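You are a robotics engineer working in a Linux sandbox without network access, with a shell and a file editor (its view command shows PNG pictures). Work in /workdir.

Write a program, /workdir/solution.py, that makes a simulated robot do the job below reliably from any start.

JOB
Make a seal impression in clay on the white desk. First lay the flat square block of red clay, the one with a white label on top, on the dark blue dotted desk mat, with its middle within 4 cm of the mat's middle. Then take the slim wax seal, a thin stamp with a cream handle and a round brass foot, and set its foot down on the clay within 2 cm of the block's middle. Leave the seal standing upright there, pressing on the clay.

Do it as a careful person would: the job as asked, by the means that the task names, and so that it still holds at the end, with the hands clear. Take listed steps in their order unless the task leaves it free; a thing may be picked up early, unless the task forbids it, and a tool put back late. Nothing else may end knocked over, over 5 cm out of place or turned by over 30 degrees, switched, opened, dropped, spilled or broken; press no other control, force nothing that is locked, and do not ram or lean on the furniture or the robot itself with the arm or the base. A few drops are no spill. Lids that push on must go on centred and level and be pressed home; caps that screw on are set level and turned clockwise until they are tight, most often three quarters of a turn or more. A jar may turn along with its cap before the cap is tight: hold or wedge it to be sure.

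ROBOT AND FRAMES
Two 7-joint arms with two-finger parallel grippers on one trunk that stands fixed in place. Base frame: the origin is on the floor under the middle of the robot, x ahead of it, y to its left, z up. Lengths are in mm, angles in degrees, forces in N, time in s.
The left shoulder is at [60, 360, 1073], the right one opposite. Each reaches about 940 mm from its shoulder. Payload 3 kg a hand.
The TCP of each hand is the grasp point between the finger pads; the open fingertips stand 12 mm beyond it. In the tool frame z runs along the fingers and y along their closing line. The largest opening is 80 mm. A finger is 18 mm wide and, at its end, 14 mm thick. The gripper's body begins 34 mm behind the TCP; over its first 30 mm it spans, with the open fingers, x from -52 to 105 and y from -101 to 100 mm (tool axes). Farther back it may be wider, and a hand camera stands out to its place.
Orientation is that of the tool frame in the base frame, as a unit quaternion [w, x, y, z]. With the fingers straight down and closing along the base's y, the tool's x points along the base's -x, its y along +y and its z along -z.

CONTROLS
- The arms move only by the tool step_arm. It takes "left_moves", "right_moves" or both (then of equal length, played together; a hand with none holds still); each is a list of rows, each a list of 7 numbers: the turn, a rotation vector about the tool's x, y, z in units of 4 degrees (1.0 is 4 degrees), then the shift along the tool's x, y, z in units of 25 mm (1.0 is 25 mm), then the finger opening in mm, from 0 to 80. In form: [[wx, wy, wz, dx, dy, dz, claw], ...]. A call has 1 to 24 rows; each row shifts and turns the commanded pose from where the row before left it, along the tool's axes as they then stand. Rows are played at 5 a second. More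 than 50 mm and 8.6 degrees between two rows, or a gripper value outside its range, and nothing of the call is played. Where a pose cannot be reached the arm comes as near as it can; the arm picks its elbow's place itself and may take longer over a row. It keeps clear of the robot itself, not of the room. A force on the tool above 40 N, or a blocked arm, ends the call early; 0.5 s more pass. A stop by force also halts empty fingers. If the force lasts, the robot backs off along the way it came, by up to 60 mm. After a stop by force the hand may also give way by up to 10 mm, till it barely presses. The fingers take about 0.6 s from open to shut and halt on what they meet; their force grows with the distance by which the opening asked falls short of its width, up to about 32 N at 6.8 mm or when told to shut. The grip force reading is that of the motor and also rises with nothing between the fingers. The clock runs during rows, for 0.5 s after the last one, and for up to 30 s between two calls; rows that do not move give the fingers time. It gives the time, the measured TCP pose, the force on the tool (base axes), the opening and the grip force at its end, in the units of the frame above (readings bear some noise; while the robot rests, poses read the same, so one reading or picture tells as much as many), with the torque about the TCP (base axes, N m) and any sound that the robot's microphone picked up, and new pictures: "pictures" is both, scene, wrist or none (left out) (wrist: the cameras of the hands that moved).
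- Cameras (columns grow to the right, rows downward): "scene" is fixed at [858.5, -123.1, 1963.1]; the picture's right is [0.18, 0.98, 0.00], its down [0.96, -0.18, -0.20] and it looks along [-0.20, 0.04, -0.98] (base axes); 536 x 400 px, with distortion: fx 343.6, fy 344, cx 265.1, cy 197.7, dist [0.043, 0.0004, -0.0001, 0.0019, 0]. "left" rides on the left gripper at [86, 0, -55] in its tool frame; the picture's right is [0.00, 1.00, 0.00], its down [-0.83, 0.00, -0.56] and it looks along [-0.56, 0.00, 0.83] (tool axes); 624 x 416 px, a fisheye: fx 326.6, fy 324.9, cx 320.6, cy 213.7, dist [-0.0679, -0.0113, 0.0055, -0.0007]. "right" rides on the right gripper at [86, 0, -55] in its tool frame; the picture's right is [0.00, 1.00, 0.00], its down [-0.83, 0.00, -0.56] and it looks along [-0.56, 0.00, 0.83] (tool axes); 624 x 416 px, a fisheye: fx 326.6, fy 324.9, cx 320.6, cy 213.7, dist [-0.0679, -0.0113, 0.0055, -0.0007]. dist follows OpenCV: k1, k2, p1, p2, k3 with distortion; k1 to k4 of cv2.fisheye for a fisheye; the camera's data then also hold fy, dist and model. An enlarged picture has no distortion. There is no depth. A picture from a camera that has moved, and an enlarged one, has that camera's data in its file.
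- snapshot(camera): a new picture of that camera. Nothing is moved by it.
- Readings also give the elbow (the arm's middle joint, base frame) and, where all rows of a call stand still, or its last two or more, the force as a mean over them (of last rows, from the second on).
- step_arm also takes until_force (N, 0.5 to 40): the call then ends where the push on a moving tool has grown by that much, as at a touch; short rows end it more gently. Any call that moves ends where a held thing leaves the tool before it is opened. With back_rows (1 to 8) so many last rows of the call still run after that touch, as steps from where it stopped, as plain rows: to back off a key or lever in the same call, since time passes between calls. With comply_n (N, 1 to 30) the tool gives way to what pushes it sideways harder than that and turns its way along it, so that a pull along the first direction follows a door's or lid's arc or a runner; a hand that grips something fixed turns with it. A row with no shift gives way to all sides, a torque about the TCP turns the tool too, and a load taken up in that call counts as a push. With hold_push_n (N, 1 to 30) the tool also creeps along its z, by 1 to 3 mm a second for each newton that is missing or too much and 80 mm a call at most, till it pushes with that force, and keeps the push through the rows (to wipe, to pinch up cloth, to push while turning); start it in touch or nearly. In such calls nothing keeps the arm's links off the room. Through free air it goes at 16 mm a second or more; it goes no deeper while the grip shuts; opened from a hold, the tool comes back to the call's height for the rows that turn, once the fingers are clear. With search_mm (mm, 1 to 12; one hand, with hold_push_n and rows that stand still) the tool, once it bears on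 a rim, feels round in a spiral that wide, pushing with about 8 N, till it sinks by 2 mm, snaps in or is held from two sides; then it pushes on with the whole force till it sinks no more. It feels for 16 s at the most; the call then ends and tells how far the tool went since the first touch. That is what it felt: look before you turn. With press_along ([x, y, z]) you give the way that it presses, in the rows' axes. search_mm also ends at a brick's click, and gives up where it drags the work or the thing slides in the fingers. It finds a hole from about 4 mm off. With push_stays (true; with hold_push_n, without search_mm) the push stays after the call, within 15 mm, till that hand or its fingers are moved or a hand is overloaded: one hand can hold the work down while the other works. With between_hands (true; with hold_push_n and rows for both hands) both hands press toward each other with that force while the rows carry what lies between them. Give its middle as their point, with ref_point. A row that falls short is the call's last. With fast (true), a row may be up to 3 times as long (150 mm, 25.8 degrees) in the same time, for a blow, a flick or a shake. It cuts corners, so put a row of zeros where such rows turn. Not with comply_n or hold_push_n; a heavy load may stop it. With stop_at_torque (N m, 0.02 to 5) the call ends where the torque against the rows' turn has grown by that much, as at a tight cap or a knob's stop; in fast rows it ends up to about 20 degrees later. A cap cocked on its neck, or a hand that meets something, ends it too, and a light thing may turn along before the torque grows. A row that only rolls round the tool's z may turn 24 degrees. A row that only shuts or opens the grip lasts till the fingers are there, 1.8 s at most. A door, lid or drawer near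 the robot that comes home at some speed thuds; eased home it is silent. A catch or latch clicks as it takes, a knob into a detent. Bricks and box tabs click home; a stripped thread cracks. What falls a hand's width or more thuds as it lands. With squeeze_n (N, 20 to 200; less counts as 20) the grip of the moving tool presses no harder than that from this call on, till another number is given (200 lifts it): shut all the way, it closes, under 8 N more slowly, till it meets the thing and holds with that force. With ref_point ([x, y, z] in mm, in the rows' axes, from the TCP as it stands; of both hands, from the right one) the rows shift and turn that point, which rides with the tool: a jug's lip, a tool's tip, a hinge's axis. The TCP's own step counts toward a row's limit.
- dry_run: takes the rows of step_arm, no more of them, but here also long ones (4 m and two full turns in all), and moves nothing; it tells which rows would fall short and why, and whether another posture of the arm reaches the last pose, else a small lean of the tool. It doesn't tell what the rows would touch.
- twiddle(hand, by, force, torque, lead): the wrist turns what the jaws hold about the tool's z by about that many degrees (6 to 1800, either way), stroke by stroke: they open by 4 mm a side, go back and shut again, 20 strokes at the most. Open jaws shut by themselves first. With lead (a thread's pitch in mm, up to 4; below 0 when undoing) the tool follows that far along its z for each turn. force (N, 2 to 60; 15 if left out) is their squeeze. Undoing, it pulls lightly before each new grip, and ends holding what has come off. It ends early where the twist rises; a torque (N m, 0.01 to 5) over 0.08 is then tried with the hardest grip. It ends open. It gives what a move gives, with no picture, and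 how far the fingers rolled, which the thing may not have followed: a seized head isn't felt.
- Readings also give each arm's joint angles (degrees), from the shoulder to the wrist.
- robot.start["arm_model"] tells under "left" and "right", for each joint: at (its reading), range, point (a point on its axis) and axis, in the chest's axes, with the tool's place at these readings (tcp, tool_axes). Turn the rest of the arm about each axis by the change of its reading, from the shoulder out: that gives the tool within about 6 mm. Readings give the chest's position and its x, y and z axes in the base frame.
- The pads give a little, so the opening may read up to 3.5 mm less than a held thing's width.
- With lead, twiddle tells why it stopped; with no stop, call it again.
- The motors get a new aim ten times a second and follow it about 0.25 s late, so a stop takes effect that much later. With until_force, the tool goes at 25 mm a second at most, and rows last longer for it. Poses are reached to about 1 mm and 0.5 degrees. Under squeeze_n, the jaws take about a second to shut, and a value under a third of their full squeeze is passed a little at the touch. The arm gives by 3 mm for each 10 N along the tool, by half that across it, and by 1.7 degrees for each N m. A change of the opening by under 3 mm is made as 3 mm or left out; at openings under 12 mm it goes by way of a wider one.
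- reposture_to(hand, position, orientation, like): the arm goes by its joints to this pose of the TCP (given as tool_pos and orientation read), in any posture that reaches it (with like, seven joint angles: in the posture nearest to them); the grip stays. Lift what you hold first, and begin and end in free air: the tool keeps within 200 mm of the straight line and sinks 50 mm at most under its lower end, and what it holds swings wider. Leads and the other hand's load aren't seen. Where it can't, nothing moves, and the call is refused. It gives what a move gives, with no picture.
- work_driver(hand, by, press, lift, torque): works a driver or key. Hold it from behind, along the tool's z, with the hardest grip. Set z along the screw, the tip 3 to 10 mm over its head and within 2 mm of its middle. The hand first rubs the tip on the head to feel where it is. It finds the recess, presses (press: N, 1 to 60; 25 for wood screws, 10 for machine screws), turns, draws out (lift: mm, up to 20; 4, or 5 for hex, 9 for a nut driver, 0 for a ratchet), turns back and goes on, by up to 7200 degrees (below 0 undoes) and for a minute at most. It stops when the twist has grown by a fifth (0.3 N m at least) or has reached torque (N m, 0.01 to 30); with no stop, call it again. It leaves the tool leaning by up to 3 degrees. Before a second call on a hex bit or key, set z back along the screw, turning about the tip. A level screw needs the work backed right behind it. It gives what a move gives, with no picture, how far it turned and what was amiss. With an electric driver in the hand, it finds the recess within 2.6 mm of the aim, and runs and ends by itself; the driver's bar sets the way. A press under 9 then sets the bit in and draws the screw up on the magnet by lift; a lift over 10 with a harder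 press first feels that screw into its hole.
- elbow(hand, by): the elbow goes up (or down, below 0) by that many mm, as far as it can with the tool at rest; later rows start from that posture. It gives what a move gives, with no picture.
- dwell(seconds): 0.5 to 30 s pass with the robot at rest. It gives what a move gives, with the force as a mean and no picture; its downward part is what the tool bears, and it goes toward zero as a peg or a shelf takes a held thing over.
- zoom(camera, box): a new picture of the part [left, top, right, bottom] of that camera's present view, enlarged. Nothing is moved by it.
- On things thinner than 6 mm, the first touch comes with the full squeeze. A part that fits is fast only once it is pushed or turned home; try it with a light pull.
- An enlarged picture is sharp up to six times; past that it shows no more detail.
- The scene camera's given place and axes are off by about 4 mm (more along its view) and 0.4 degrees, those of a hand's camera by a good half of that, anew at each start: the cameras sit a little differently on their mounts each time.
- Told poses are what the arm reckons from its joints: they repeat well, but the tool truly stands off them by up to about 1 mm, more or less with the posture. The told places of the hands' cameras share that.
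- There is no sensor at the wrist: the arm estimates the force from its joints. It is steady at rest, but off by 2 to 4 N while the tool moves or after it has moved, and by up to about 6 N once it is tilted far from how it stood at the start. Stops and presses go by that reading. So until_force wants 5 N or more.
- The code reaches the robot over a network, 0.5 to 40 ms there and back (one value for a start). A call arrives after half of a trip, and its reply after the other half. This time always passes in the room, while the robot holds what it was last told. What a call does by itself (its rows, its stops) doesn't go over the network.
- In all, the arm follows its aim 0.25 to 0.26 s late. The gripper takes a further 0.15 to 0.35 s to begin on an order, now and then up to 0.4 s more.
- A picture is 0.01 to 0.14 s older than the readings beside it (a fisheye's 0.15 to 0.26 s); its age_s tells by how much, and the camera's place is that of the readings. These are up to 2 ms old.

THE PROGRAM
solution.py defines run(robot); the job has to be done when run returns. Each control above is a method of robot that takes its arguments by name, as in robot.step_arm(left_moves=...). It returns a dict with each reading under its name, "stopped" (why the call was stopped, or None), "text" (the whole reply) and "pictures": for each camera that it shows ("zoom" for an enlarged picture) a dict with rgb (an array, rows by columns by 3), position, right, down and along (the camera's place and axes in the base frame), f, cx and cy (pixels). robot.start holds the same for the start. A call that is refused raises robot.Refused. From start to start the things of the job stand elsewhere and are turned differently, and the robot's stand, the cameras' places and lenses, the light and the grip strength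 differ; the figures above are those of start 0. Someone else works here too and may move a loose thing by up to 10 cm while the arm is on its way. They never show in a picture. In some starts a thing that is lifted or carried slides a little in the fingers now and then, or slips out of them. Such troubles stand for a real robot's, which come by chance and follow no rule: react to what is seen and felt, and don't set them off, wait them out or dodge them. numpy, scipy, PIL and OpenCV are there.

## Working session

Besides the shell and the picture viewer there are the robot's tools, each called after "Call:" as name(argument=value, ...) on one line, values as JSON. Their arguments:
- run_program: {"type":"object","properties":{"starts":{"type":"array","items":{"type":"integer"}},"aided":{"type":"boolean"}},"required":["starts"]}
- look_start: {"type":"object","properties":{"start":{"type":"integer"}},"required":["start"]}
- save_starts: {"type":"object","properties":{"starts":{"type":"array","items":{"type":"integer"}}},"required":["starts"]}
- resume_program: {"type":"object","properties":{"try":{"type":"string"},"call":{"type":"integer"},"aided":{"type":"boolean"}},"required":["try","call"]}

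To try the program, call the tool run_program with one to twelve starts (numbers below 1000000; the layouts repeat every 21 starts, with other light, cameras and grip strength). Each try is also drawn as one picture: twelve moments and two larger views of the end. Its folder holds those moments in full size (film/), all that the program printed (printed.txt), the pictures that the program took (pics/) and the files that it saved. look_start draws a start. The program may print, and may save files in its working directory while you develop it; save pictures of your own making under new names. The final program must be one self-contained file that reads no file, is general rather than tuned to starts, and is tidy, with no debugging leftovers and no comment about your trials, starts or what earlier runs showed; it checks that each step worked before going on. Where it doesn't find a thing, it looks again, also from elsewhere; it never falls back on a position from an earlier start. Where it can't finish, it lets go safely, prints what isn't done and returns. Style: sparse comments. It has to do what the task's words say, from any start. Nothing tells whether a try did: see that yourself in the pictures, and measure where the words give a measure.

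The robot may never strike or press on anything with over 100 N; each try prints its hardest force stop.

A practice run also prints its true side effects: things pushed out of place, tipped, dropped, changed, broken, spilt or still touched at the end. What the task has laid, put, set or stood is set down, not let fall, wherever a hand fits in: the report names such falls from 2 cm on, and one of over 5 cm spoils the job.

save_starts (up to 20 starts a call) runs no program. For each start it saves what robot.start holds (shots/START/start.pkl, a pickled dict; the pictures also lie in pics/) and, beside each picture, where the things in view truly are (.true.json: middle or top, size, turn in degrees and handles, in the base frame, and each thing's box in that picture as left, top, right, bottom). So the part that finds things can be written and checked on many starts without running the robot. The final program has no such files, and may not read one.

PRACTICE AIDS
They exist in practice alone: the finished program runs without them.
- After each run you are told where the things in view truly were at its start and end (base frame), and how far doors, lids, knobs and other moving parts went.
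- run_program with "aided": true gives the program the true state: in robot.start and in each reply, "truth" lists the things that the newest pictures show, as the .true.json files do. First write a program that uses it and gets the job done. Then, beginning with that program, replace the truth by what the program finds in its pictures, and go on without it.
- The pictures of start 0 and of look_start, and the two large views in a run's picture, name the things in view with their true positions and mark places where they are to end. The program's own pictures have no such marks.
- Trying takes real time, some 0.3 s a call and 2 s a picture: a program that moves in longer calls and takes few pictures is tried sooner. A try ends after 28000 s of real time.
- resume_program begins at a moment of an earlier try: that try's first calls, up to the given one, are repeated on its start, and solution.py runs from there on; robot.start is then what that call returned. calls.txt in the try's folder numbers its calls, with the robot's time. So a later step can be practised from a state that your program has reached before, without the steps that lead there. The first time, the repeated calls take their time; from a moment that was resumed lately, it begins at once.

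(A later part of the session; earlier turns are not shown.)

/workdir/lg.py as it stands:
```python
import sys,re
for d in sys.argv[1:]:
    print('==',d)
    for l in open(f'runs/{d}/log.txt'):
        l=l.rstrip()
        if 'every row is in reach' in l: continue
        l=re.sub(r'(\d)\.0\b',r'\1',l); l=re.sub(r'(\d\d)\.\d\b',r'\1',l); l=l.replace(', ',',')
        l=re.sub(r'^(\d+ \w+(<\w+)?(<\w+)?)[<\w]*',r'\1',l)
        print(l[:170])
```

```bash
cd /workdir; cat src/p3_arm.py src/p4_room.py src/p5_plans.py
```

```text
# ---------------------------------------------------------------- arms

def frames(poses):
    """The tool's axes, as columns, for each pose."""
    angles = poses[..., 3:] * [1, -1, 1] + [0, 0, 180]
    matrices = Rotation.from_euler("ZYX", angles.reshape(-1, 3), degrees=True).as_matrix()
    return matrices.reshape(*angles.shape, 3)


def angles_of(rotation, near_yaw):
    yaw, pitch, roll = rotation.as_euler("ZYX", degrees=True)
    return np.array([near_yaw + wrap(yaw - near_yaw), -pitch, wrap(roll - 180)])


def shifted(poses, by):
    return poses + np.concatenate([by, np.zeros_like(by)], -1)


def placing(poses, point):
    """Hand poses that bring a point of the tool frame to where the given poses have the TCP."""
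    return shifted(poses, -(frames(poses) @ point[..., None])[..., 0])


def path(stops, step, turn=7):
    poses = [stops[0]]
    for a, b in zip(stops, stops[1:]):
        count = max(np.linalg.norm((b - a)[:3]) / step, np.linalg.norm((b - a)[3:]) / turn, 1)
        poses.extend(np.linspace(a, b, int(np.ceil(count)) + 1)[1:])
    return np.array(poses)


def hand_boxes(opening):
    """Fingers, body, side box, camera, flange lug and wrist, as boxes in the tool frame."""
    w = opening / 2
    finger = np.array([[[-10, w, -2], [10, w + 14, 12]], [[-10, w, -16], [10, w + 22, -2]],
                       [[-11, w, -34], [11, w + 29, -16]]])
    rest = [[[-22, -103, -110], [24, 103, -34]], [[-54, -16, -84], [-22, 16, -42]],
            [[24, -16, -85], [112, 16, -47]], [[-20, 46, -155], [20, 93, -115]],
            [[-50, -50, -290], [50, 50, -110]]]
    return np.concatenate([finger, finger * [1, -1, 1], rest])


def box_skin(box, spacing=13):
    points = grid(*[np.linspace(a, b, int(np.ceil(abs(b - a) / spacing)) + 1) for a, b in box.T])
    return points[np.isclose(points[:, None], box).any((1, 2))]


def hand_skin(opening):
    return np.concatenate([box_skin(box) for box in hand_boxes(opening)])


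class Arm:
    def __init__(self, robot, side):
        self.robot, self.side = robot, side
        self.sign = 1 if side == "left" else -1
        self.shoulder = np.array(robot.start["chest position"]) + [60, 360 * self.sign, 0]
        self.camera_ahead = 180 - 180 * self.sign  # the yaw for it that the wrist can roll to
        self.camera_error = np.zeros(3)
        self.claw = OPEN
        self.pose = np.array([0, 0, 0, 180.0, 0, 0])
        self.read(robot.start)

    def read(self, reply):
        w, x, y, z = reply[self.side + "_orientation"]
        angles = angles_of(Rotation.from_quat([x, y, z, w]), self.pose[3])
        self.pose = np.r_[reply[self.side + "_tool_pos"], angles]
        self.width = reply[self.side + "_grip_width"]
        return reply

    def play(self, rows, **options):
        return self.read(self.robot.step_arm(**{self.side + "_moves": rows}, **options))

    def rows(self, poses):
        back = frames(poses[:-1]).transpose(0, 2, 1)
        turns = Rotation.from_matrix(back @ frames(poses[1:])).as_rotvec(degrees=True)
        shifts = (back @ np.diff(poses[:, :3], axis=0)[..., None])[..., 0]
        return np.c_[turns / 4, shifts / 25, np.full(len(turns), self.claw)].tolist()

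    def move(self, *stops, step=35, touch=None):
        """Go through the stops; with touch (N), tells whether the move ended early."""
        poses = path([self.pose, *stops], step)
        options = {"until_force": touch} if touch else {}
        for k in range(0, len(poses) - 1, 24):
            stopped = self.play(self.rows(poses[k:k + 25]), **options)["stopped"]
            if stopped and "left the tool" in stopped:
                self.grip(min(self.width + 12, OPEN))
                raise Setback("the thing slipped out of the fingers")
            if stopped and touch:
                return True
            if stopped:
                raise Setback(f"the {self.side} arm was {stopped}")
        short = np.linalg.norm((self.pose - poses[-1])[:3]) > 12
        if short and not touch:
            raise Stuck(f"the {self.side} arm fell short")
        return short

    def feel(self, goal, force=6):
        """Creep to the goal; tells whether something bars the way, which takes two touches at one height."""
        last = np.inf
        for _ in range(12):
            if not self.move(goal, step=5, touch=force):
                return False
            if last - self.pose[2] < 2:
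                break
            last = self.pose[2]
        return True

    def unwind(self, pose):
        """Go to the pose by the joints, into a posture like the first one."""
        x, y, z, w = Rotation.from_matrix(frames(pose)).as_quat().tolist()
        reply = self.robot.reposture_to(hand=self.side, position=pose[:3].tolist(), orientation=[w, x, y, z],
                                        like=list(self.robot.start[self.side + "_joint angles"]))
        self.pose = pose
        self.read(reply)

    def grip(self, opening):
        self.claw = opening
        self.play([[0, 0, 0, 0, 0, 0, opening]] * 2, squeeze_n=SQUEEZE)

    def holds(self):
        return self.claw == 0 and self.width > 7

    def look(self):
        """A picture taken at rest, with the hand itself and the lens's rim blacked out."""
        view = View.of(self.play([[0, 0, 0, 0, 0, 0, self.claw]] * 2, pictures="wrist")["pictures"][self.side])
        frame, pixels = frames(self.pose), pixel_grid(view.rgb.shape[1::-1])
        eye, rays = (view.position - self.pose[:3]) @ frame, view.rays(pixels) @ frame + 1e-9
        hidden = np.linalg.norm(pixels - view.centre, axis=-1) > view.rgb.shape[1] / 2
        for box in hand_boxes(self.width)[:7]:
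            crossings = (box[:, None, None] - eye) / rays
            hidden |= crossings.min(0).max(-1).clip(0) < crossings.max(0).min(-1)
        view.rgb = np.maximum(view.rgb, 1) * (cv2.dilate(np.uint8(hidden), disc(9)) == 0)[..., None]
        view.position -= frame @ self.camera_error
        return view

    def outward(self, points):
        return bearing(points[..., :3] - self.shoulder)

    def raised(self, poses, up, back=0.0):
        return shifted(poses, up * UP - back * heading(self.outward(poses)))

    def may_reach(self, poses):
        """A quick estimate from the arm's stretch and the roll of its wrist."""
        along = frames(poses)[..., 2]
        home = self.shoulder - (poses[..., :3] - 207 * along)
        wrist = 88 * unit(home - along * (home * along).sum(-1, keepdims=True))
        roll = poses[..., 3] - self.outward(poses) - 180 + 45 * self.sign
        return (np.linalg.norm(home - wrist, axis=-1) < 718) & (np.abs(roll) < 164)

    def reaches(self, stops):
        poses = path([self.pose, *stops], 200, 45)
        rows = self.rows(poses[np.linspace(0, len(poses) - 1, min(len(poses), 25)).round().astype(int)])
        return "every row is in reach" in self.robot.dry_run(**{self.side + "_moves": rows})["text"]


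# ---------------------------------------------------------------- obstacles

def edge_points(views, target):
    """Places of the edges that the first view shows, from their parallax in the other views."""
    focal, size, window = 220.0, (640, 470), (7, 7)
    way = target - views[0].position
    flats = [v.facing(v.position + way, focal, size) for v in views]
    first = flats[0]
    shades = [np.sqrt(flat.rgb.mean(-1) + 8) for flat in flats]
    details = [cv2.GaussianBlur(s, (0, 0), 0.8) - cv2.GaussianBlur(s, (0, 0), 2.5) for s in shades]
    usable = [cv2.erode(np.uint8(flat.rgb.max(-1) > 0), disc(13)) for flat in flats]
    edges = cv2.Canny(np.uint8(cv2.GaussianBlur(first.rgb, (0, 0), 0.9).clip(0, 255)), 12, 30, L2gradient=True)
    rows, columns = np.nonzero(edges * usable[0])

    def local(a, b):
        return cv2.blur(a * b, window)[rows, columns]

    nearness = np.linspace(1 / 2000, 1 / 140, 115)
    own = local(details[0], details[0])
    score = np.zeros((len(nearness), len(rows)))
    for k, (n, near) in product(range(1, len(flats)), enumerate(nearness)):
        x, y, z = first.axes @ (first.position - flats[k].position) * near
        warp = np.c_[np.eye(2), first.centre * z + focal * np.array([x, y])] / (1 + z)
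        other, seen = (cv2.warpAffine(image[k], warp, size, flags=cv2.INTER_LINEAR | cv2.WARP_INVERSE_MAP)
                       for image in (details, usable))
        alike = local(details[0], other) / np.sqrt(own * local(other, other) + 1e-8)
        score[n] += np.where(seen[rows, columns], alike, 0.6) / (len(flats) - 1)
    steps = np.arange(len(nearness))
    best = score.argmax(0).clip(1, steps[-2])
    before, peak, after = (score[best + d, np.arange(len(best))] for d in (-1, 0, 1))
    rival = np.where(np.abs(steps[:, None] - best) > 4, score, -1).max(0)
    sure = (peak > 0.78) & (peak - rival > 0.08) & (best > 1) & (best < steps[-2])
    exact = best + 0.5 * (before - after) / np.minimum(before - 2 * peak + after, -1e-6)
    return (first.position + first.rays(np.c_[columns, rows]) / np.interp(exact, steps, nearness)[:, None])[sure]


def obstacle_points(views, mat, clay):
    """Points that fill the things around the clay, from views taken a little apart."""
    clouds = []
    for k, view in enumerate(views):
        points = edge_points(views[k:] + views[:k], clay.middle + 80 * UP)
        if len(points) < 50:
            raise Setback("the hand's pictures show too little of the desk")
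        on_mat = over_mat(mat, view.on_level(view.project(points), DESK), -18)
        dots = points[on_mat & (np.abs(points[:, 2] - DESK) < 30), 2]
        scale = 1.0
        if len(dots) > 30:
            scale = (view.position[2] - DESK - MAT_THICK) / (view.position[2] - np.median(dots))
        clouds.append(view.position + (points[~on_mat] - view.position) * scale)
    points = np.concatenate(clouds)
    votes = sum(cKDTree(cloud).query(points)[0] < 7 for cloud in clouds)
    from_clay = np.abs((points - clay.middle) @ heading(clay.yaw + np.array([0, 90])).T).max(1)
    points = points[(votes >= 3) & (points[:, 2] > DESK + np.where(from_clay < 40, 35, 13))]
    crowd = cKDTree(points).query_ball_point(points, 10, return_length=True)
    low = points[:, 2] < DESK + 40

    # Flat things show only their edges, so they are taken to go on behind them.
    rims = points[low & (crowd > 20)]
    flat = (rims + np.arange(0, 100, 5)[:, None, None] * heading(bearing(rims - clay.middle))).reshape(-1, 3)
    return np.concatenate([points[~low & (crowd > 6)], flat[~over_mat(mat, flat, -5)]])


class Room:
    """How far each place over the desk is from the nearest thing."""
    CELL, CORNER, SHAPE = 6.0, np.array([380.0, -900.0, DESK]), (135, 300, 75)
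    HANGING = 200

    def __init__(self, points=np.empty((0, 3))):
        cells = np.round((points - self.CORNER) / self.CELL).astype(int)
        seen = np.zeros(self.SHAPE, bool)
        seen[tuple(cells[((cells >= 0) & (cells < self.SHAPE)).all(1)].T)] = True
        high = np.arange(self.SHAPE[2]) * self.CELL > self.HANGING
        standing = np.logical_or.accumulate((seen & ~high)[..., ::-1], 2)[..., ::-1]
        solid = standing | np.logical_or.accumulate(seen & high, 2)
        self.distance = ndimage.distance_transform_edt(~solid) * self.CELL if solid.any() else solid + 99.0

    def clearance(self, points):
        cells = np.moveaxis((points - self.CORNER) / self.CELL, -1, 0)
        return ndimage.map_coordinates(self.distance, cells, order=1, mode="nearest")

    def around(self, poses, skin):
        """The least clearance of these points of the tool frame, for each pose."""
        return self.clearance(skin @ np.swapaxes(frames(poses), -1, -2) + poses[..., None, :3]).min(-1)


# ---------------------------------------------------------------- plans

HAND = hand_skin(OPEN)


def clay_skin(clay):
    half = CLAY_SIDE / 2
    skin = box_skin(np.array([[-half, -half, 0], [half, half, CLAY_THICK]]))
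    return clay.middle + skin @ np.array([heading(clay.yaw), heading(clay.yaw + 90), UP])


def tip_drop(lean):
    """How far the fingertips' lowest edge is under the TCP."""
    return 12 * np.cos(np.radians(lean)) + 9 * np.abs(np.sin(np.radians(lean)))


def coming_down(arm, poses):
    """Each pose with a place to look from and a place just above it before it."""
    return np.stack([arm.raised(poses, 100, 55), arm.raised(poses, 38, 10), poses], 1)


def clay_grasps(arm, clay):
    """Ways to take the block by two sides, with their costs; leaning gives reach."""
    face, askew, lean, short = grid((-90, 0, 90), range(-15, 16, 5), range(6, 47, 4), (0, 6, 12)).T
    ahead = arm.camera_ahead + arm.outward(clay.middle)
    yaw = ahead + wrap(clay.yaw - ahead, 90) + face + askew
    places = clay.middle - short[:, None] * heading(yaw) + (3.5 + tip_drop(lean))[:, None] * UP
    costs = np.abs(askew) + 0.4 * np.abs(lean - 22) + 0.5 * short + 0.08 * np.abs(yaw - ahead)
    return coming_down(arm, np.c_[places, yaw, lean, 0 * yaw]), costs


def clay_slides(arm, clay, shift):
    """Ways to slide the block by the shift with one fingertip on its top."""
    options = grid((-1, 1), range(-60, 61, 12), range(8, 57, 8), (0, 12), (0, 9, 15, 19, 22))
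    finger, turn, lean, roll, short = options.T
    outward = arm.outward(clay.middle)
    spots = clay.middle + CLAY_THICK * UP - short[:, None] * heading(outward)
    tips = np.c_[np.full(len(lean), -9), finger * (47 + roll / 2), np.full(len(lean), 12)]

    def on_tip(places, leans):
        return placing(np.c_[places, arm.camera_ahead + outward + turn, leans, finger * roll], tips)

    # A far lean brings the wrist low, so the hand rights itself on the way.
    final = lean - np.clip(lean - 32, 0, 0.25 * np.linalg.norm(shift))
    plans = np.concatenate([coming_down(arm, on_tip(spots, lean)), on_tip(spots + shift, final)[:, None]], 1)
    costs = 0.3 * np.abs(lean - 26) + np.maximum(lean - 40, 0) + 0.1 * np.abs(turn) + 0.3 * roll + 0.06 * short ** 2
    return plans, costs


def clay_routes(arm, way):
    """Ways to lift the held block and carry it this far, straight or with a bend."""
    options = grid((0.25, 0.5, 0.75), range(-120, 121, 30), (CLAY_LIFT, 32, 46))
    across = heading(bearing(way) + 90)
    routes = [shifted(arm.pose, np.array([0 * way, part * way + aside * across, way]) + lift * UP)
              for part, aside, lift in options]
    return routes, 0.04 * np.abs(options[:, 1]) + 2 * options[:, 2]


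def seal_grasps(arm, seal):
    """Ways to take the seal: by the knob where it stands or can be stood up, else by the waist."""
    behind = 180 + arm.outward(seal.knob)
    if seal.upright:
        turn, lean = grid(range(-90, 91, 15), range(-45, 0, 10)).T
        poses = np.c_[np.tile(seal.knob, (len(turn), 1)), behind + turn, lean, 0 * turn]
        return coming_down(arm, poses), 0.2 * np.abs(turn) + 0.5 * np.abs(lean + 15)
    pointing = wrap(bearing(seal.axis) - behind)
    options = grid([WAIST], range(-360, 361, 180), range(-50, 51, 25), (-25, -10, 10, 25, 35, 45))
    if abs(pointing) < 70 and seal.axis[2] > -0.1:
        options = np.r_[options, [[KNOB, -180 * arm.sign, 0, 45]]]
    height, turn, askew, lean = options.T
    yaw = behind + pointing + turn + askew
    places = seal.foot + height[:, None] * seal.axis + (2.5 - FOOT_RADIUS + tip_drop(lean))[:, None] * UP
    costs = 50 + 0.05 * np.abs(yaw - behind + 45 * arm.sign) + 0.015 * lean ** 2 + 0.5 * np.abs(askew)
    return coming_down(arm, np.c_[places, yaw, lean, 0 * yaw]), costs * (height == WAIST)


def uprighted(arm, axis):
    """The hand's angles with which this axis of the held thing would point up."""
    turn = Rotation.from_rotvec(unit(np.cross(axis, UP)) * np.arccos(axis[2].clip(-1, 1)))
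    return angles_of(turn * Rotation.from_matrix(frames(arm.pose)), arm.pose[3])


def seal_routes(arm, foot, lift, target, endings):
    """Ways for the foot, a point of the tool frame, to the target and down from it, one for each ending's angles."""
    start = arm.pose[:3] + frames(arm.pose) @ foot + lift * UP
    distance, back = apart(start, target), heading(bearing(start - target))
    low, high = (target + min(distance, d) * back for d in (170, 100))
    low[2] = start[2]
    routes = []
    for final in endings:
        middle = final if distance > 170 else arm.pose[3:]
        stops = [np.r_[start, arm.pose[3:]], np.r_[low, middle], np.r_[high, middle], np.r_[target, final]]
        landing = shifted(stops[-1], -(SEAL_LIFT + CLAY_THICK) * UP)
        routes.append(placing(np.r_[path(stops, 22), [landing]], foot))
    return routes


def ranked(room, arm, plans, costs, skin=HAND, margin=8):
    """The plans that seem in reach and stay clear, cheapest first; a near miss adds to the cost."""
    queue = sorted((cost, False, k) for k, cost in enumerate(costs))
    while queue:
        cost, checked, k = heappop(queue)
        if checked:
            yield cost, plans[k]
        elif arm.may_reach(plans[k][1:]).all():
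            gaps = room.around(path(plans[k], 15), skin)
            if gaps.min() >= margin:
                heappush(queue, (cost + np.mean(np.maximum(30 - gaps, 0) ** 2) / 6, True, k))
```

```bash
cd /workdir; cat src/p6_job.py; python lg.py 037_start505 | sed -n 150,230p | cut -c1-170
```

```text
# ---------------------------------------------------------------- the job

class Job:
    ROUNDS = 30
    CLAY_TOLERANCE, SEAL_TOLERANCE = 28, 13

    def __init__(self, robot):
        self.robot = robot
        self.arms = [Arm(robot, "left"), Arm(robot, "right")]
        self.scene, self.scene_error = None, np.zeros(3)
        self.mat = None
        self.obstacles, self.room = None, Room()
        self.barred = []
        self.seal_handled = False
        self.missing = "the clay is not on the mat's middle and the seal is not on it"

    def do(self):
        for _ in range(self.ROUNDS):
            try:
                if self.next_step():
                    break
            except (Setback, self.robot.Refused) as trouble:
                print("Setback:", trouble)
        for arm in self.arms:
            try:
                self.withdraw(arm)
            except (Setback, self.robot.Refused) as trouble:
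                print(f"The {arm.side} hand is not clear:", trouble)
        print("Not done: " + self.missing if self.missing else "Done: the seal stands on the clay.")

    def next_step(self):
        """Take stock with both hands clear and do what is due; tells whether the job is done."""
        for arm in self.arms:
            self.withdraw(arm)
        self.locate_mat()
        clay = self.search("clay", lambda view: find_clay(view, self.mat), [self.scene])
        laid = apart(clay.middle, self.mat.middle) < self.CLAY_TOLERANCE
        self.missing = ("the seal is not on the clay" if laid
                        else "the clay is not on the mat's middle with the seal on it")
        if not laid and not self.seal_handled:
            self.lay_clay(clay)
            return False
        seal, clay = self.search("seal", lambda view: self.both(view, clay))
        offset = apart(seal.foot, clay.middle)
        if laid and seal.upright and offset < self.SEAL_TOLERANCE:
            self.missing = None
            return True
        if laid or offset < 130:
            self.move_seal(seal, clay, laid)
        else:
            self.lay_clay(clay)
        return False

    # looking

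    def overhead(self, picture):
        view = View.of(picture)
        view.position += self.scene_error
        return view

    def locate_mat(self):
        """From above; failing that, with the hands' cameras from high up."""
        self.scene = self.overhead(self.robot.snapshot(camera="scene")["pictures"]["scene"])
        self.mat = find_mat(self.scene) or self.mat
        for height, arm in product((370, 450), self.arms):
            if self.mat is None:
                self.travel(arm, np.array([460, 90 * arm.sign, DESK + height, 180, 0, 0]))
                self.mat = find_mat(arm.look())
                self.withdraw(arm)
        if self.mat is None:
            raise Setback("the mat is not to be seen")

    def views(self):
        """Enlarged parts of the desk from above, then looks with each hand."""
        along = lengthwise(self.mat)
        height, width = self.scene.rgb.shape[:2]
        for offset, ahead, size in ((0, 0, 130), (350, 110, 290), (-350, 110, 290), (0, 110, 290)):
            place = self.mat.middle + offset * along + [ahead, 0, 0]
            half = np.array([width / height, 1]) * size / self.scene.mm_per_pixel(place)
            middle = self.scene.project(place).clip(half, [width, height] - half)
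            box = [int(edge) for edge in np.r_[middle - half, middle + half]]
            yield self.overhead(self.robot.zoom(camera="scene", box=box)["pictures"]["zoom"])
        for arm in self.arms:
            for offset, back in ((400, 40), (120, 120), (300, 160)):
                place = self.mat.middle + arm.sign * offset * along + [-back, 0, 240]
                self.travel(arm, np.r_[place, 180, 0, 0])
                yield arm.look()
            self.withdraw(arm)

    def search(self, name, find, first=()):
        for view in chain(first, self.views()):
            found = find(view)
            if found is not None:
                for arm in self.arms:
                    self.withdraw(arm)
                return found
        raise Setback(f"the {name} is not to be seen")

    def both(self, view, clay):
        """Seal and clay as one view has them, so that its error drops out of their distance."""
        clay = find_clay(view, self.mat, clay.middle) or clay
        seal = find_seal(view, self.mat, clay)
        return seal and (seal, clay)

    def survey(self, arm, clay):
        """Map what stands around the clay from well back; returns the clay as seen from there."""
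        outward = arm.outward(clay.middle)
        lookout = arm.raised(np.r_[clay.middle, arm.camera_ahead + outward, 67, 0], 270, 205)
        inward = -50 * arm.sign * heading(outward + 90)
        arm.move(np.r_[arm.pose[:3], lookout[3], 0, 0])
        views = []
        for aside, lower in ((0, 0), (1, 0), (1, 1), (0, 1)):
            arm.move(shifted(arm.raised(lookout, -30 * lower, 40 * lower), aside * inward))
            views.append(arm.look())
        seen = find_clay(views[0], self.mat, clay.middle) or find_clay(views[-1], self.mat, clay.middle) or clay
        if apart(seen.middle, clay.middle) < 30:
            error = (seen.middle - clay.middle) * [1, 1, 0]
            self.scene_error += error
            self.mat = Slab(self.mat.middle + error, self.mat.yaw)
        self.obstacles = obstacle_points(views, self.mat, seen)
        self.room = Room(self.obstacles)
        return seen

    def second_look(self, arm, seal, see):
        """Look at the seal from another side, which also shows the camera's error as that turns with the hand."""
        first, turns = arm.pose, np.array([80, -80, 55, -55])
        spins = Rotation.from_euler("z", turns[:, None], degrees=True).as_matrix()
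        others = np.c_[seal.foot + spins @ (first[:3] - seal.foot), first[3:] + np.outer(turns, [1, 0, 0])]
        plan = self.choose(arm, [np.array([first, other]) for other in others], range(4))
        if plan is None:
            return seal
        arm.move(plan[1])
        again = see(arm.look(), seal) or seal
        if not (seal.upright and again.upright) or apart(again.foot, seal.foot) > 14:
            return again
        spin = frames(arm.pose) @ frames(first).T
        error = np.r_[np.linalg.solve((spin - np.eye(3))[:2, :2], (again.foot - seal.foot)[:2]), 0]
        arm.camera_error += error @ frames(first)
        return Seal(seal.foot - error, UP)

    # moving

    def by_distance(self, place):
        return sorted(self.arms, key=lambda arm: apart(arm.shoulder, place))

    def choose(self, arm, plans, costs, room=None, **options):
        fresh = (plan for _, plan in ranked(room or self.room, arm, plans, costs, **options)
                 if not any(np.linalg.norm(plan - pose, axis=1).min() < 22 for pose in self.barred))
        return next((plan for plan in islice(fresh, 15) if arm.reaches(plan)), None)

    def travel(self, arm, goal):
        """Go to the goal, by a way farther up and back where the straight one is tight."""
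        if np.linalg.norm(goal - arm.pose) < 5:
            return
        detours = grid((0, 40, 90), (0, 70, 150))
        plans = [np.array([arm.pose, arm.raised(arm.pose, *d), arm.raised(goal, *d), goal]) for d in detours]
        margin = min(8, self.room.around(arm.pose, HAND) - 2)
        for _, plan in ranked(self.room, arm, plans, 0.05 * detours.sum(1), margin=margin):
            arm.move(*plan[1:], step=30)
            return
        raise Setback(f"the {arm.side} arm finds no free way")

    def withdraw(self, arm):
        """Set down what the hand holds, and take the hand back to its place beside the mat."""
        if arm.holds():
            arm.feel(arm.raised(arm.pose, -70))
            arm.grip(OPEN)
        if arm.pose[2] < DESK + 95:
            arm.move(arm.raised(arm.pose, 42), step=12)
        if arm.claw != OPEN:
            arm.grip(OPEN)
        yaw = np.clip(arm.pose[3], *sorted([180, arm.camera_ahead]))
        home = np.r_[arm.shoulder[:2] + [400, 20 * arm.sign], DESK + 240, yaw, 0, 0]
        try:
            self.travel(arm, home)
        except Stuck:
            arm.unwind(home)

    def close_in(self, arm, thing, see, plan):
        """Come to just above a thing, looking at each stage and starting over where it has moved."""
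        for _ in range(6):
            self.travel(arm, plan(thing)[0])
            guess, thing = thing, see(arm.look(), thing)
            if thing is None:
                raise Setback("the hand's camera doesn't find the thing where it was")
            if apart(thing[0], guess[0]) > 25:
                continue
            if isinstance(thing, Seal):
                thing = self.second_look(arm, thing, see)
            stops = plan(thing)
            self.travel(arm, stops[0])
            arm.move(stops[1], step=20)
            seen = see(arm.look(), thing)
            if seen is not None and not has_moved(thing, seen, 7) and not has_turned(thing, seen):
                return seen, shifted(stops, seen[0] - thing[0])
            self.barred.append(stops[2])
            arm.move(stops[0], step=20)
            thing = seen or thing
        raise Setback("the thing doesn't stay where it is seen")

    def take(self, arm, thing, see, stops, widths):
        """Come down and grip; the way stays barred if that fails."""
        self.barred.append(stops[2])
        arm.move(stops[1])
        if arm.feel(stops[2], force=8) and arm.pose[2] > stops[2][2] + 3:
            raise Setback("something is in the hand's way")
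        seen = see(arm.look(), thing)
        if seen is not None and has_moved(thing, seen, 9):
            raise Setback("the thing has moved")
        arm.grip(0)
        if not widths[0] < arm.width < widths[1]:
            arm.grip(OPEN)
            raise Setback("the fingers didn't get a proper hold")
        self.barred.pop()

    def carry(self, arm, poses):
        arm.move(*poses, step=22)
        if not arm.holds():
            raise Setback("the thing slipped out of the fingers")

    # the clay

    def lay_clay(self, clay):
        def see(view, last):
            return find_clay(view, self.mat, last.middle)

        def plan(block):
            return self.plan_for_clay(arm, block)

        arm = self.by_distance(clay.middle)[0]
        if self.obstacles is None:
            clay = self.survey(arm, clay)
        clay, stops = self.close_in(arm, clay, see, plan)
        if len(stops) == 4:
            self.slide(arm, stops)
            return
        self.take(arm, clay, see, stops, (50, 62))

        frame = frames(arm.pose)
        held = Slab(arm.pose[:3] + (((clay.middle - arm.pose[:3]) @ frame) * [1, 0, 1]) @ frame.T, arm.pose[3])
        skin = np.concatenate([hand_skin(CLAY_SIDE), (clay_skin(held) - arm.pose[:3]) @ frame])
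        plans, costs = clay_routes(arm, (self.mat.middle - held.middle) * [1, 1, 0])
        margin = min(8, self.room.around(plans[0][0], skin) - 2)
        route = self.choose(arm, plans, costs, skin=skin, margin=margin)
        if route is None:
            self.barred.append(stops[2])
            raise Setback("there is no free way to the mat with this hold")
        bottom = arm.pose[2] - clay.middle[2] + DESK - 6
        self.carry(arm, route)
        if not arm.feel(np.r_[arm.pose[:2], bottom, arm.pose[3:]]):
            raise Setback("the clay didn't touch the mat")
        arm.grip(OPEN)

    def plan_for_clay(self, arm, clay):
        """Stops for a grasp or, where none is free and in reach, for sliding the block to a better place."""
        stops = self.choose(arm, *clay_grasps(arm, clay))
        if stops is not None:
            return stops
        skin, spots = clay_skin(clay), []
        for angle, length in grid(range(0, 360, 20), (35, 70, 105)):
            shift = length * heading(angle)
            place = clay.middle + shift
            gaps = self.room.clearance(skin + np.linspace(0, 1, 9)[:, None, None] * shift).min(1)
            climbs = clay.middle[2] == DESK and over_mat(self.mat, skin + shift, 4).any()
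            if gaps.min() >= min(8, gaps[0] - 1) and gaps[-1] >= 8 and not climbs:
                plans, costs = clay_grasps(arm, Slab(place, clay.yaw))
                easy = costs < 16
                cost, _ = next(ranked(self.room, arm, plans[easy, 1:], costs[easy], margin=14), (150, None))
                cost += 0.05 * length + 0.1 * apart(place, arm.shoulder) - 0.2 * min(gaps[-1], 60)
                spots.append((cost, shift))
        for _, shift in sorted(spots, key=lambda spot: spot[0])[:8]:
            stops = self.choose(arm, *clay_slides(arm, clay, shift))
            if stops is not None:
                return stops
        self.barred.clear()
        self.obstacles = None
        raise Setback("the hand can't get at the clay")

    def slide(self, arm, stops):
        touch, end = stops[2:]
        self.barred.append(touch)
        arm.move(arm.raised(touch, 12), step=12)
        if not arm.feel(arm.raised(touch, -6), force=5) or arm.pose[2] > touch[2] + 5:
            raise Setback("the fingertip didn't come down on the clay")
        pressing = arm.raised(arm.pose, -1.5)
        arm.move(pressing, pressing + end - touch, step=8)

    # the seal

    def move_seal(self, seal, clay, laid):
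        """Stand the seal on the clay or, if it lies or the clay is out of place, on the mat's end."""
        def see(view, last):
            return find_seal(view, self.mat, clay, last)

        def grasp(hand, thing):
            return self.choose(hand, *seal_grasps(hand, thing), room=room, margin=3)

        def plan(thing):
            stops = grasp(arm, thing)
            if stops is None:
                self.barred.clear()
                raise Setback("no hand can get at the seal")
            return stops

        room = Room(np.concatenate([clay_skin(clay)] + [self.obstacles] * (self.obstacles is not None)))
        near, far = self.by_distance(seal.foot + [0, 250, 0])
        arm = far if grasp(near, seal) is None else near
        seal, stops = self.close_in(arm, seal, see, plan)
        self.seal_handled = True
        self.take(arm, seal, see, stops, (8, 26))

        frame = frames(arm.pose)
        foot = (seal.foot - arm.pose[:3]) @ frame * [1, 0, 1]
        axis = frame @ unit(seal.axis @ frame * [1, 0, 1])  # the fingers turn it into line
        over = clay.middle + (CLAY_THICK + SEAL_LIFT) * UP
        aside = np.r_[(self.mat.middle + 240 * lengthwise(self.mat))[:2], over[2]]
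        if laid and seal.upright:
            self.carry_seal(arm, foot, axis, SEAL_LIFT, over)
            if not self.press(arm, clay, foot):
                self.carry_seal(arm, foot, UP, 0, aside)
        else:
            lift = max(over[2] - seal.foot[2], 0) + FOOT_RADIUS * (1 - axis[2])
            self.carry_seal(arm, foot, axis, lift, aside)

    def carry_seal(self, arm, foot, axis, lift, target):
        """Bring the seal to the target upright or, where the hold rules that out, lying ready to be stood up."""
        endings, costs = [], []
        if axis[2] > 0.9 or np.linalg.norm(foot) > KNOB - 12:
            for turn in (0, 20, -20, 40, -40, 65, -65):
                endings.append(np.r_[arm.outward(target) + 180 + turn, uprighted(arm, axis)[1:]])
                costs.append(0.2 * abs(turn))
        if axis[2] <= 0.9:
            ready = wrap(self.arms[0].outward(target) + 210 - bearing(axis))
            for turn in range(-360, 361, 20):
                endings.append(arm.pose[3:] + [ready + turn, 0, 0])
                costs.append(100 + 0.2 * abs(wrap(turn)))
        route = self.choose(arm, seal_routes(arm, foot, lift, target, endings), costs, skin=hand_skin(20), margin=4)
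        if route is None:
            self.barred.append(arm.pose)
            raise Setback("there is no way to carry the seal with this hold")
        self.carry(arm, route[:-1])

    def press(self, arm, clay, foot):
        """Press the foot on the clay's middle, correcting what has slid; tells whether the clay was there."""
        level = (arm.pose[:3] + frames(arm.pose) @ foot)[2]
        for touches in range(5):
            view = arm.look()
            if not arm.holds():
                raise Setback("the seal slipped out of the fingers")
            seen = find_clay(view, self.mat, clay.middle)
            if not touches and (seen is None or apart(seen.middle, clay.middle) > 30):
                return False
            clay, grip = seen or clay, arm.pose[:3]
            seal = find_held_seal(view, grip, level) or Seal(np.r_[grip[:2], level], UP)
            leans = seal.axis[2] < np.cos(np.radians(7 if touches else 18))
            if touches and apart(seal.foot, clay.middle) < 8 and not leans:
                break
            clear = 10 if touches else 0
            over = np.r_[clay.middle[:2], level + clear, uprighted(arm, seal.axis) if leans else arm.pose[3:]]
            self.carry(arm, [arm.raised(arm.pose, clear), placing(over, (seal.foot - grip) @ frames(arm.pose))])
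            if not arm.feel(arm.raised(arm.pose, -SEAL_LIFT - 10), force=7):
                raise Setback("the seal didn't touch the clay")
            level = clay.middle[2] + CLAY_THICK
        arm.move(arm.raised(arm.pose, -3))
        arm.move(arm.raised(arm.pose, 2))
        arm.grip(OPEN)
        return True


def has_moved(before, after, limit):
    lying = isinstance(before, Seal) and not before.upright
    return apart(before[0], after[0]) > limit * (2.5 if lying else 1)


def has_turned(before, after):
    if isinstance(before, Seal):
        return before.axis @ after.axis < 0.95
    return abs(wrap(before.yaw - after.yaw, 90)) > 6


def run(robot):
    Job(robot).do()
98 look<survey<lay_clay 160 r H940 [779,-339,1020] [1.1,66,0.7] F [-0.4,2,3.4] w 79  clay[983,-336,758]y91.0t0 wax [816,348,790]y-174.0t0
99 move<survey<lay_clay 161 r H946 [779,-289,1020] [1.7,67,-0.3] F [2.3,-0.3,3.1] w 79  clay[983,-336,758]y91.0t0 wax [816,348,790]y-174.0t0
100 look<survey<lay_clay 162 r H946 [779,-289,1020] [2,67,-0.5] F [1,0.3,3.4] w 79  clay[983,-336,758]y91.0t0 wax [816,348,790]y-174.0t0
101 move<survey<lay_clay 164 r H919 [737,-290,989] [2.1,67,-0.4] F [0.4,-0.4,3.3] w 79  clay[983,-336,758]y91.0t0 wax [816,348,790]y-174.0t0
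102 look<survey<lay_clay 164 r H919 [738,-290,989] [2,67,-0.5] F [0.1,-0.4,3.9] w 79  clay[983,-336,758]y91.0t0 wax [816,348,790]y-174.0t0
103 move<survey<lay_clay 166 r H917 [740,-340,989] [1.5,66,0.7] F [1.5,2.7,5.2] w 79  clay[983,-336,758]y91.0t0 wax [816,348,790]y-174.0t0
104 look<survey<lay_clay 167 r H917 [739,-340,989] [1.4,66,0.6] F [1.6,2,4.9] w 79  clay[983,-336,758]y91.0t0 wax [816,348,790]y-174.0t0
    find_clay [[984,-332,750],0.9] 0.1
    choose 693 False 0
    choose 1540 ([944,-291,781,385,40,0],[880,-266,780,385,32,0],45) 13
106 move<travel<close_in 179 r H930 [890,-296,881] [25,40,-0.2] F [-1,1.9,1] w 79  clay[983,-336,758]y91.0t0 wax [816,348,790]y-174.0t0
107 look<close_in<lay_clay 180 r H929 [890,-295,882] [26,40,-0.4] F [-1.1,1.4,1.1] w 79  clay[983,-336,758]y91.0t0 wax [816,348,790]y-174.0t0
    find_clay [[982,-332,750],1.1] 0
    choose 693 False 0
    choose 1540 ([950,-292,780,385,48,0],[888,-266,780,385,32,0],45) 1.3
109 move<travel<close_in 182 r H897 [895,-296,880] [25,47,0.1] F [0,0.7,2.1] w 79  clay[983,-336,758]y91.0t0 wax [816,348,790]y-174.0t0
110 move<close_in<lay_clay 184 r H847 [940,-292,818] [25,47,0.1] F [-0.5,-0.2,2.8] w 79  clay[983,-336,758]y91.0t0 wax [816,348,790]y-174.0t0
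111 look<close_in<lay_clay 185 r H847 [940,-292,818] [25,47,0.1] F [-0.9,0.6,2.2] w 79  clay[983,-336,758]y91.0t0 wax [816,348,790]y-174.0t0
    find_clay [[983,-332,750],1] 0.1
112 move<slide<lay_clay 186 r H826 [951,-291,792] [25,48,0.3] F [-1.4,2.8,2.7] w 79  clay[983,-336,758]y91.0t0 wax [816,348,790]y-174.0t0
113 move<feel<slide 187 r H815 [949,-292,783] [25,48,0.2] F [-0.5,0.4,4.3] w 79  clay[983,-336,758]y91.0t0 wax [816,348,790]y-174.0t0
PRINT Setback: the fingertip didn't come down on the clay
114 move<withdraw 189 r H854 [949,-291,825] [25,48,0.2] F [-0.4,0.6,0.8] w 79  clay[983,-336,758]y91.0t0 wax [816,348,790]y-174.0t0
115 move<travel<withdraw 193 r H1153 [460,-381,991] [0.2,0.1,-0.3] F [1.8,0.1,0.4] w 79  clay[983,-336,758]y91.0t0 wax [816,348,790]y-174.0t0
116 locate_mat snapshot clay[983,-336,758]y91.0t0 wax [816,348,790]y-174.0t0
    find_mat [[688,-72,750],0] 0.3
    find_clay [[984,-333,750],1] 0.3
    choose 693 False 0
    choose 1540 ([946,-370,780,325,48,0],[884,-348,780,325,32,0],11) 1.8
118 move<travel<close_in 199 r H898 [891,-370,879] [325,47,0.1] F [-0.1,0.4,2.7] w 79  clay[983,-336,758]y91.0t0 wax [816,348,790]y-174.0t0
119 look<close_in<lay_clay 199 r H898 [891,-370,878] [325,47,0.1] F [0,-0.6,2] w 79  clay[983,-336,758]y91.0t0 wax [816,348,790]y-174.0t0
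    find_clay [[984,-336,750],0.4] 0.1
    choose 693 False 0.1
    choose 1540 ([946,-373,780,325,48,0],[884,-351,780,325,32,0],11) 1.5
121 move<close_in<lay_clay 202 r H829 [936,-373,818] [325,47,-0.2] F [0.3,-1.7,1.3] w 79  clay[983,-336,758]y91.0t0 wax [816,348,790]y-174.0t0
122 look<close_in<lay_clay 203 r H828 [936,-373,819] [325,48,-0.2] F [0.3,-1.5,1.3] w 79  clay[983,-336,758]y91.0t0 wax [816,348,790]y-174.0t0
    find_clay [[985,-337,750],0.2] 0.1
123 move<slide<lay_clay 204 r H794 [947,-374,792] [325,47,0.1] F [1.5,-1.1,3.9] w 79  clay[983,-336,758]y91.0t0 wax [816,348,790]y-174.0t0
124 move<feel<slide 206 r H782 [945,-375,780] [325,48,0.1] F [1.3,-0.6,2.4] w 79  clay[983,-336,758]y91.0t0 wax [816,348,790]y-174.0t0
PRINT Setback: the fingertip didn't come down on the clay
125 move<withdraw 207 r H826 [945,-374,821] [325,47,0.2] F [0.8,0.1,2] w 79  clay[983,-336,758]y91.0t0 wax [816,348,790]y-174.0t0
126 move<travel<withdraw 212 r H1152 [459,-382,990] [325,-0.1,0.1] F [1.3,-0.2,-1.5] w 79  clay[983,-336,758]y91.0t0 wax [816,348,790]y-174.0t0
127 locate_mat snapshot clay[983,-336,758]y91.0t0 wax [816,348,790]y-174.0t0
    find_mat [[689,-72,750],0] 0.2
    find_clay [[984,-333,750],0.8] 0.3
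    choose 693 False 0
    choose 1540 ([950,-380,787,349,48,-12],[890,-357,790,349,32,-12],25) 1.7
129 move<travel<close_in 217 r H890 [894,-379,888] [349,48,-12] F [0.4,0.4,3.2] w 79  clay[983,-336,758]y91.0t0 wax [816,348,790]y-174.0t0
130 look<close_in<lay_clay 218 r H889 [894,-379,888] [349,48,-12] F [0.5,0.4,3] w 79  clay[983,-336,758]y91.0t0 wax [816,348,790]y-174.0t0
    find_clay [[984,-335,750],0.4] 0.1
    choose 693 False 0
    choose 1540 ([949,-382,787,349,48,-12],[890,-359,790,349,32,-12],24) 1.3
132 move<close_in<lay_clay 220 r H823 [940,-382,827] [349,48,-12] F [0.8,-0.3,2.2] w 79  clay[983,-336,758]y91.0t0 wax [816,348,790]y-174.0t0
133 look<close_in<lay_clay 221 r H823 [940,-382,826] [349,48,-12] F [0.4,-0.1,1.5] w 79  clay[983,-336,758]y91.0t0 wax [816,348,790]y-174.0t0
    find_clay [[985,-336,750],0.1] 0.1
134 move<slide<lay_clay 222 r H793 [950,-383,800] [349,48,-11] F [0.2,1.1,3] w 79  clay[983,-336,758]y91.0t0 wax [816,348,790]y-174.0t0
135 move<feel<slide 224 r H779 [950,-382,787] [349,48,-11] F [0.3,-0.3,2.6] w 80 stopped in row 4 (right hand): the force on the tool changed by as muc clay[984,-336,758]
136 move<feel<slide 225 r H780 [951,-383,787] [349,47,-11] F [-0.8,1,2.6] w 79 stopped in row 2 (right hand): the force on the tool changed by as muc clay[984,-337,758]y9
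137 move<slide<lay_clay 227 r H846 [890,-360,789] [349,32,-11] F [1,0.8,6.3] w 79  clay[917,-313,758]y90.0t0 wax [816,348,790]y-174.0t0
138 move<withdraw 229 r H886 [890,-360,829] [349,31,-12] F [1.1,1.3,2.5] w 79  clay[916,-313,758]y90.0t0 wax [816,348,790]y-174.0t0
139 move<travel<withdraw 233 r H1151 [459,-378,990] [349,0.1,-0.2] F [0.7,-0.6,-0.6] w 79  clay[916,-313,758]y90.0t0 wax [816,348,790]y-174.0t0
140 locate_mat snapshot clay[916,-313,758]y90.0t0 wax [816,348,790]y-174.0t0
    find_mat [[688,-72,750],0] 0.3
    find_clay [[918,-309,750],0.4] 0.4
    choose 693 ([918,-309,768,360,22,0],[918,-309,768,360,22,0],49) 0.9
142 move<travel<close_in 237 r H965 [862,-311,867] [0.3,21,0.3] F [0.2,0.7,0.9] w 79  clay[916,-313,758]y90.0t0 wax [816,348,790]y-174.0t0
143 look<close_in<lay_clay 238 r H965 [862,-312,867] [0.2,21,0.3] F [0.2,0.7,0.9] w 79  clay[916,-313,758]y90.0t0 wax [816,348,790]y-174.0t0
    find_clay [[916,-310,750],0.4] 0.1
    choose 693 ([916,-310,768,360,22,0],[916,-310,768,360,22,0],48) 0.6
145 move<close_in<lay_clay 240 r H906 [907,-311,806] [0.5,21,0] F [-0.4,-0.1,0] w 79  clay[916,-313,758]y90.0t0 wax [816,348,790]y-174.0t0
146 look<close_in<lay_clay 241 r H905 [907,-311,806] [0.5,22,-0.1] F [-1.1,1.1,0.5] w 79  clay[916,-313,758]y90.0t0 wax [816,348,790]y-174.0t0
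    find_clay [[917,-310,750],0.2] 0.1
147 move<take<lay_clay 242 r H905 [907,-311,806] [0.5,22,-0.1] F [-1.2,1.1,0.6] w 79  clay[916,-313,758]y90.0t0 wax [816,348,790]y-174.0t0
148 move<feel<take 244 r H870 [918,-312,767] [0.5,22,0] F [1,1.1,2.3] w 79  clay[916,-313,758]y90.0t0 wax [816,348,790]y-174.0t0
149 look<take<lay_clay 245 r H870 [918,-311,768] [0.5,22,-0.1] F [0.8,1,1.9] w 79  clay[916,-313,758]y90.0t0 wax [816,348,790]y-174.0t0
    find_clay [[919,-310,750],-0.3] 0.1
150 grip<take<lay_clay 248 r H871 [918,-311,768] [0.5,22,0] F [1.1,1.3,1.9] w 55  clay[916,-312,758]y90.0t0 wax [816,348,790]y-174.0t0
    choose 81 ([689,-72,786,360,22,0],[689,-72,786,360,22,0],22) 0.5
152 move<carry<lay_clay 252 r H886 [688,-71,785] [0.5,22,-0.1] F [-0.5,-0.7,-1.8] w 55  clay[687,-72,775]y90.0t0 wax [816,348,790]y-174.0t0
153 move<feel<lay_clay 253 r H871 [688,-71,771] [0.5,22,-0.1] F [-1.6,1,2.2] w 55 stopped in row 5 (right hand): the force on the tool changed by as muc clay[687,-72,761]
154 move<feel<lay_clay 254 r H872 [688,-71,771] [0.5,22,-0.1] F [-1.5,0.9,2.2] w 55 stopped in row 2 (right hand): the force on the tool changed by as muc clay[687,-72,76
```

```bash
cd /workdir; cat dev_log.py; ls runs | tail -20; ls runs/*037_start505* | head; sed -n 28,34p runs/*037_start505*/calls.txt | cut -c1-900
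```

```text
import pickle, sys, time, builtins, traceback
LOG=[]; 
def note(*a): LOG.append(' '.join(str(x) for x in a))
def print(*a): note('PRINT',*a); builtins.print(*a)
def _r(x):
    if x is None: return None
    if isinstance(x,np.ndarray): return np.round(x,1).tolist()
    if isinstance(x,tuple): return [_r(y) for y in x]
    return round(float(x),1)
def housing(start,r,h):
    m=start['arm_model'][h]; q=r[h+'_joint angles']; p,a=np.array(m['point'][5]),np.array(m['axis'][5])
    for k in range(4,-1,-1):
        t=Rotation.from_rotvec(np.array(m['axis'][k])*(q[k]-m['at'][k]),degrees=True); p,a=m['point'][k]+t.apply(p-m['point'][k]),t.apply(a)
    return 1073+p[2]+min(0,105*a[2])-45
class Spy:
    def __init__(s,robot): s.r=robot; s.start=robot.start; s.Refused=robot.Refused; s.n=0; s.T={}; s.pics=[]; s.seen(robot.start)
    def seen(s,r):
        now={t['name']:t for t in r.get('truth',[])}; s.T.update(now)
        return ' '.join(f"{n[:4]}{now[n]['centre']}y{now[n]['yaw']}t{now[n]['tilt']}" for n in('clay block','wax seal') if n in now)
    def __getattr__(s,name):
        def call(**kw):
            s.n+=1; f=sys._getframe(1); names=[]
            while f and f.f_code.co_name not in('next_step','do','run'): names.append(f.f_code.co_name); f=f.f_back
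            r=getattr(s.r,name)(**kw); h='left' if 'left_moves' in kw else 'right'
            tag='<'.join(n for n in names if n not in('play','<genexpr>'))
            if name=='step_arm':
                w,x,y,z=r[h+'_orientation']
                note(s.n,tag,r['t'],h[0],'H%d'%housing(s.start,r,h),r[h+'_tool_pos'],_r(angles_of(Rotation.from_quat([x,y,z,w]),180)),'F',r[h+'_ft_force'],'w',r[h+'_grip_width'],(r['stopped'] or '')[:70],s.seen(r),[(k,r[k]) for k in r if 'sound' in k and r[k]] or '')
            elif name=='dry_run': note(s.n,tag,r['text'][:200].replace('\n',' '))
            else: note(s.n,tag,name,s.seen(r))
            return r
        return call
def spy_on(name):
    f=globals()[name]
    def g(*a,**k):
        t=time.time(); r=f(*a,**k); note('   ',name,_r(r),round(time.time()-t,1)); KEEP.append((name,dict(vars(a[0]),rgb=a[0].rgb.astype(np.float16)),[tuple(x) if isinstance(x,tuple) else x for x in a[1:]],r and tuple(r),dict(SPY[0].T))); return r
    globals()[name]=g
KEEP=[]; SPY=[]
for _n in('find_mat','find_clay','find_seal','find_held_seal'): spy_on(_n)
_choose=Job.choose
def choose(self,arm,plans,costs,**k):
    t=time.time(); r=_choose(self,arm,plans,costs,**k)
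    note('    choose',len(plans),r is not None and (_r(r[min(2,len(r)-1)]),_r(r[-1]),_r(k.get('room',self.room).around(path(r,15),k.get('skin',HAND)).min())),round(time.time()-t,1)); return r
Job.choose=choose
def prepare(job): pass
def run(robot):
    spy=Spy(robot); SPY.append(spy); job=Job(spy)
    try:
        prepare(job); job.do()
    except Exception: note(traceback.format_exc()); raise
    finally:
        open('log.txt','w').write('\n'.join(LOG)+'\n'); pickle.dump((KEEP,job.obstacles,job.mat and tuple(job.mat)),open('keep.pkl','wb'))
033_start1006
034_start1010
034_start1011
034_start1012
034_start1013
034_start1014
034_start1015
034_start1016
034_start1017
034_start1018
034_start1019
034_start1020
034_start1021
035_start1011
036_start1011
037_start1011
037_start505
037_start509
037_start511
037_start518
calls.txt
film
film.png
keep.pkl
log.txt
pics
printed.txt
solution.py
28 59.9 s step_arm
29 60.8 s step_arm
30 62.4 s step_arm
31 63.5 s step_arm
32 64.8 s step_arm
33 69.4 s step_arm
34 69.4 s snapshot
```

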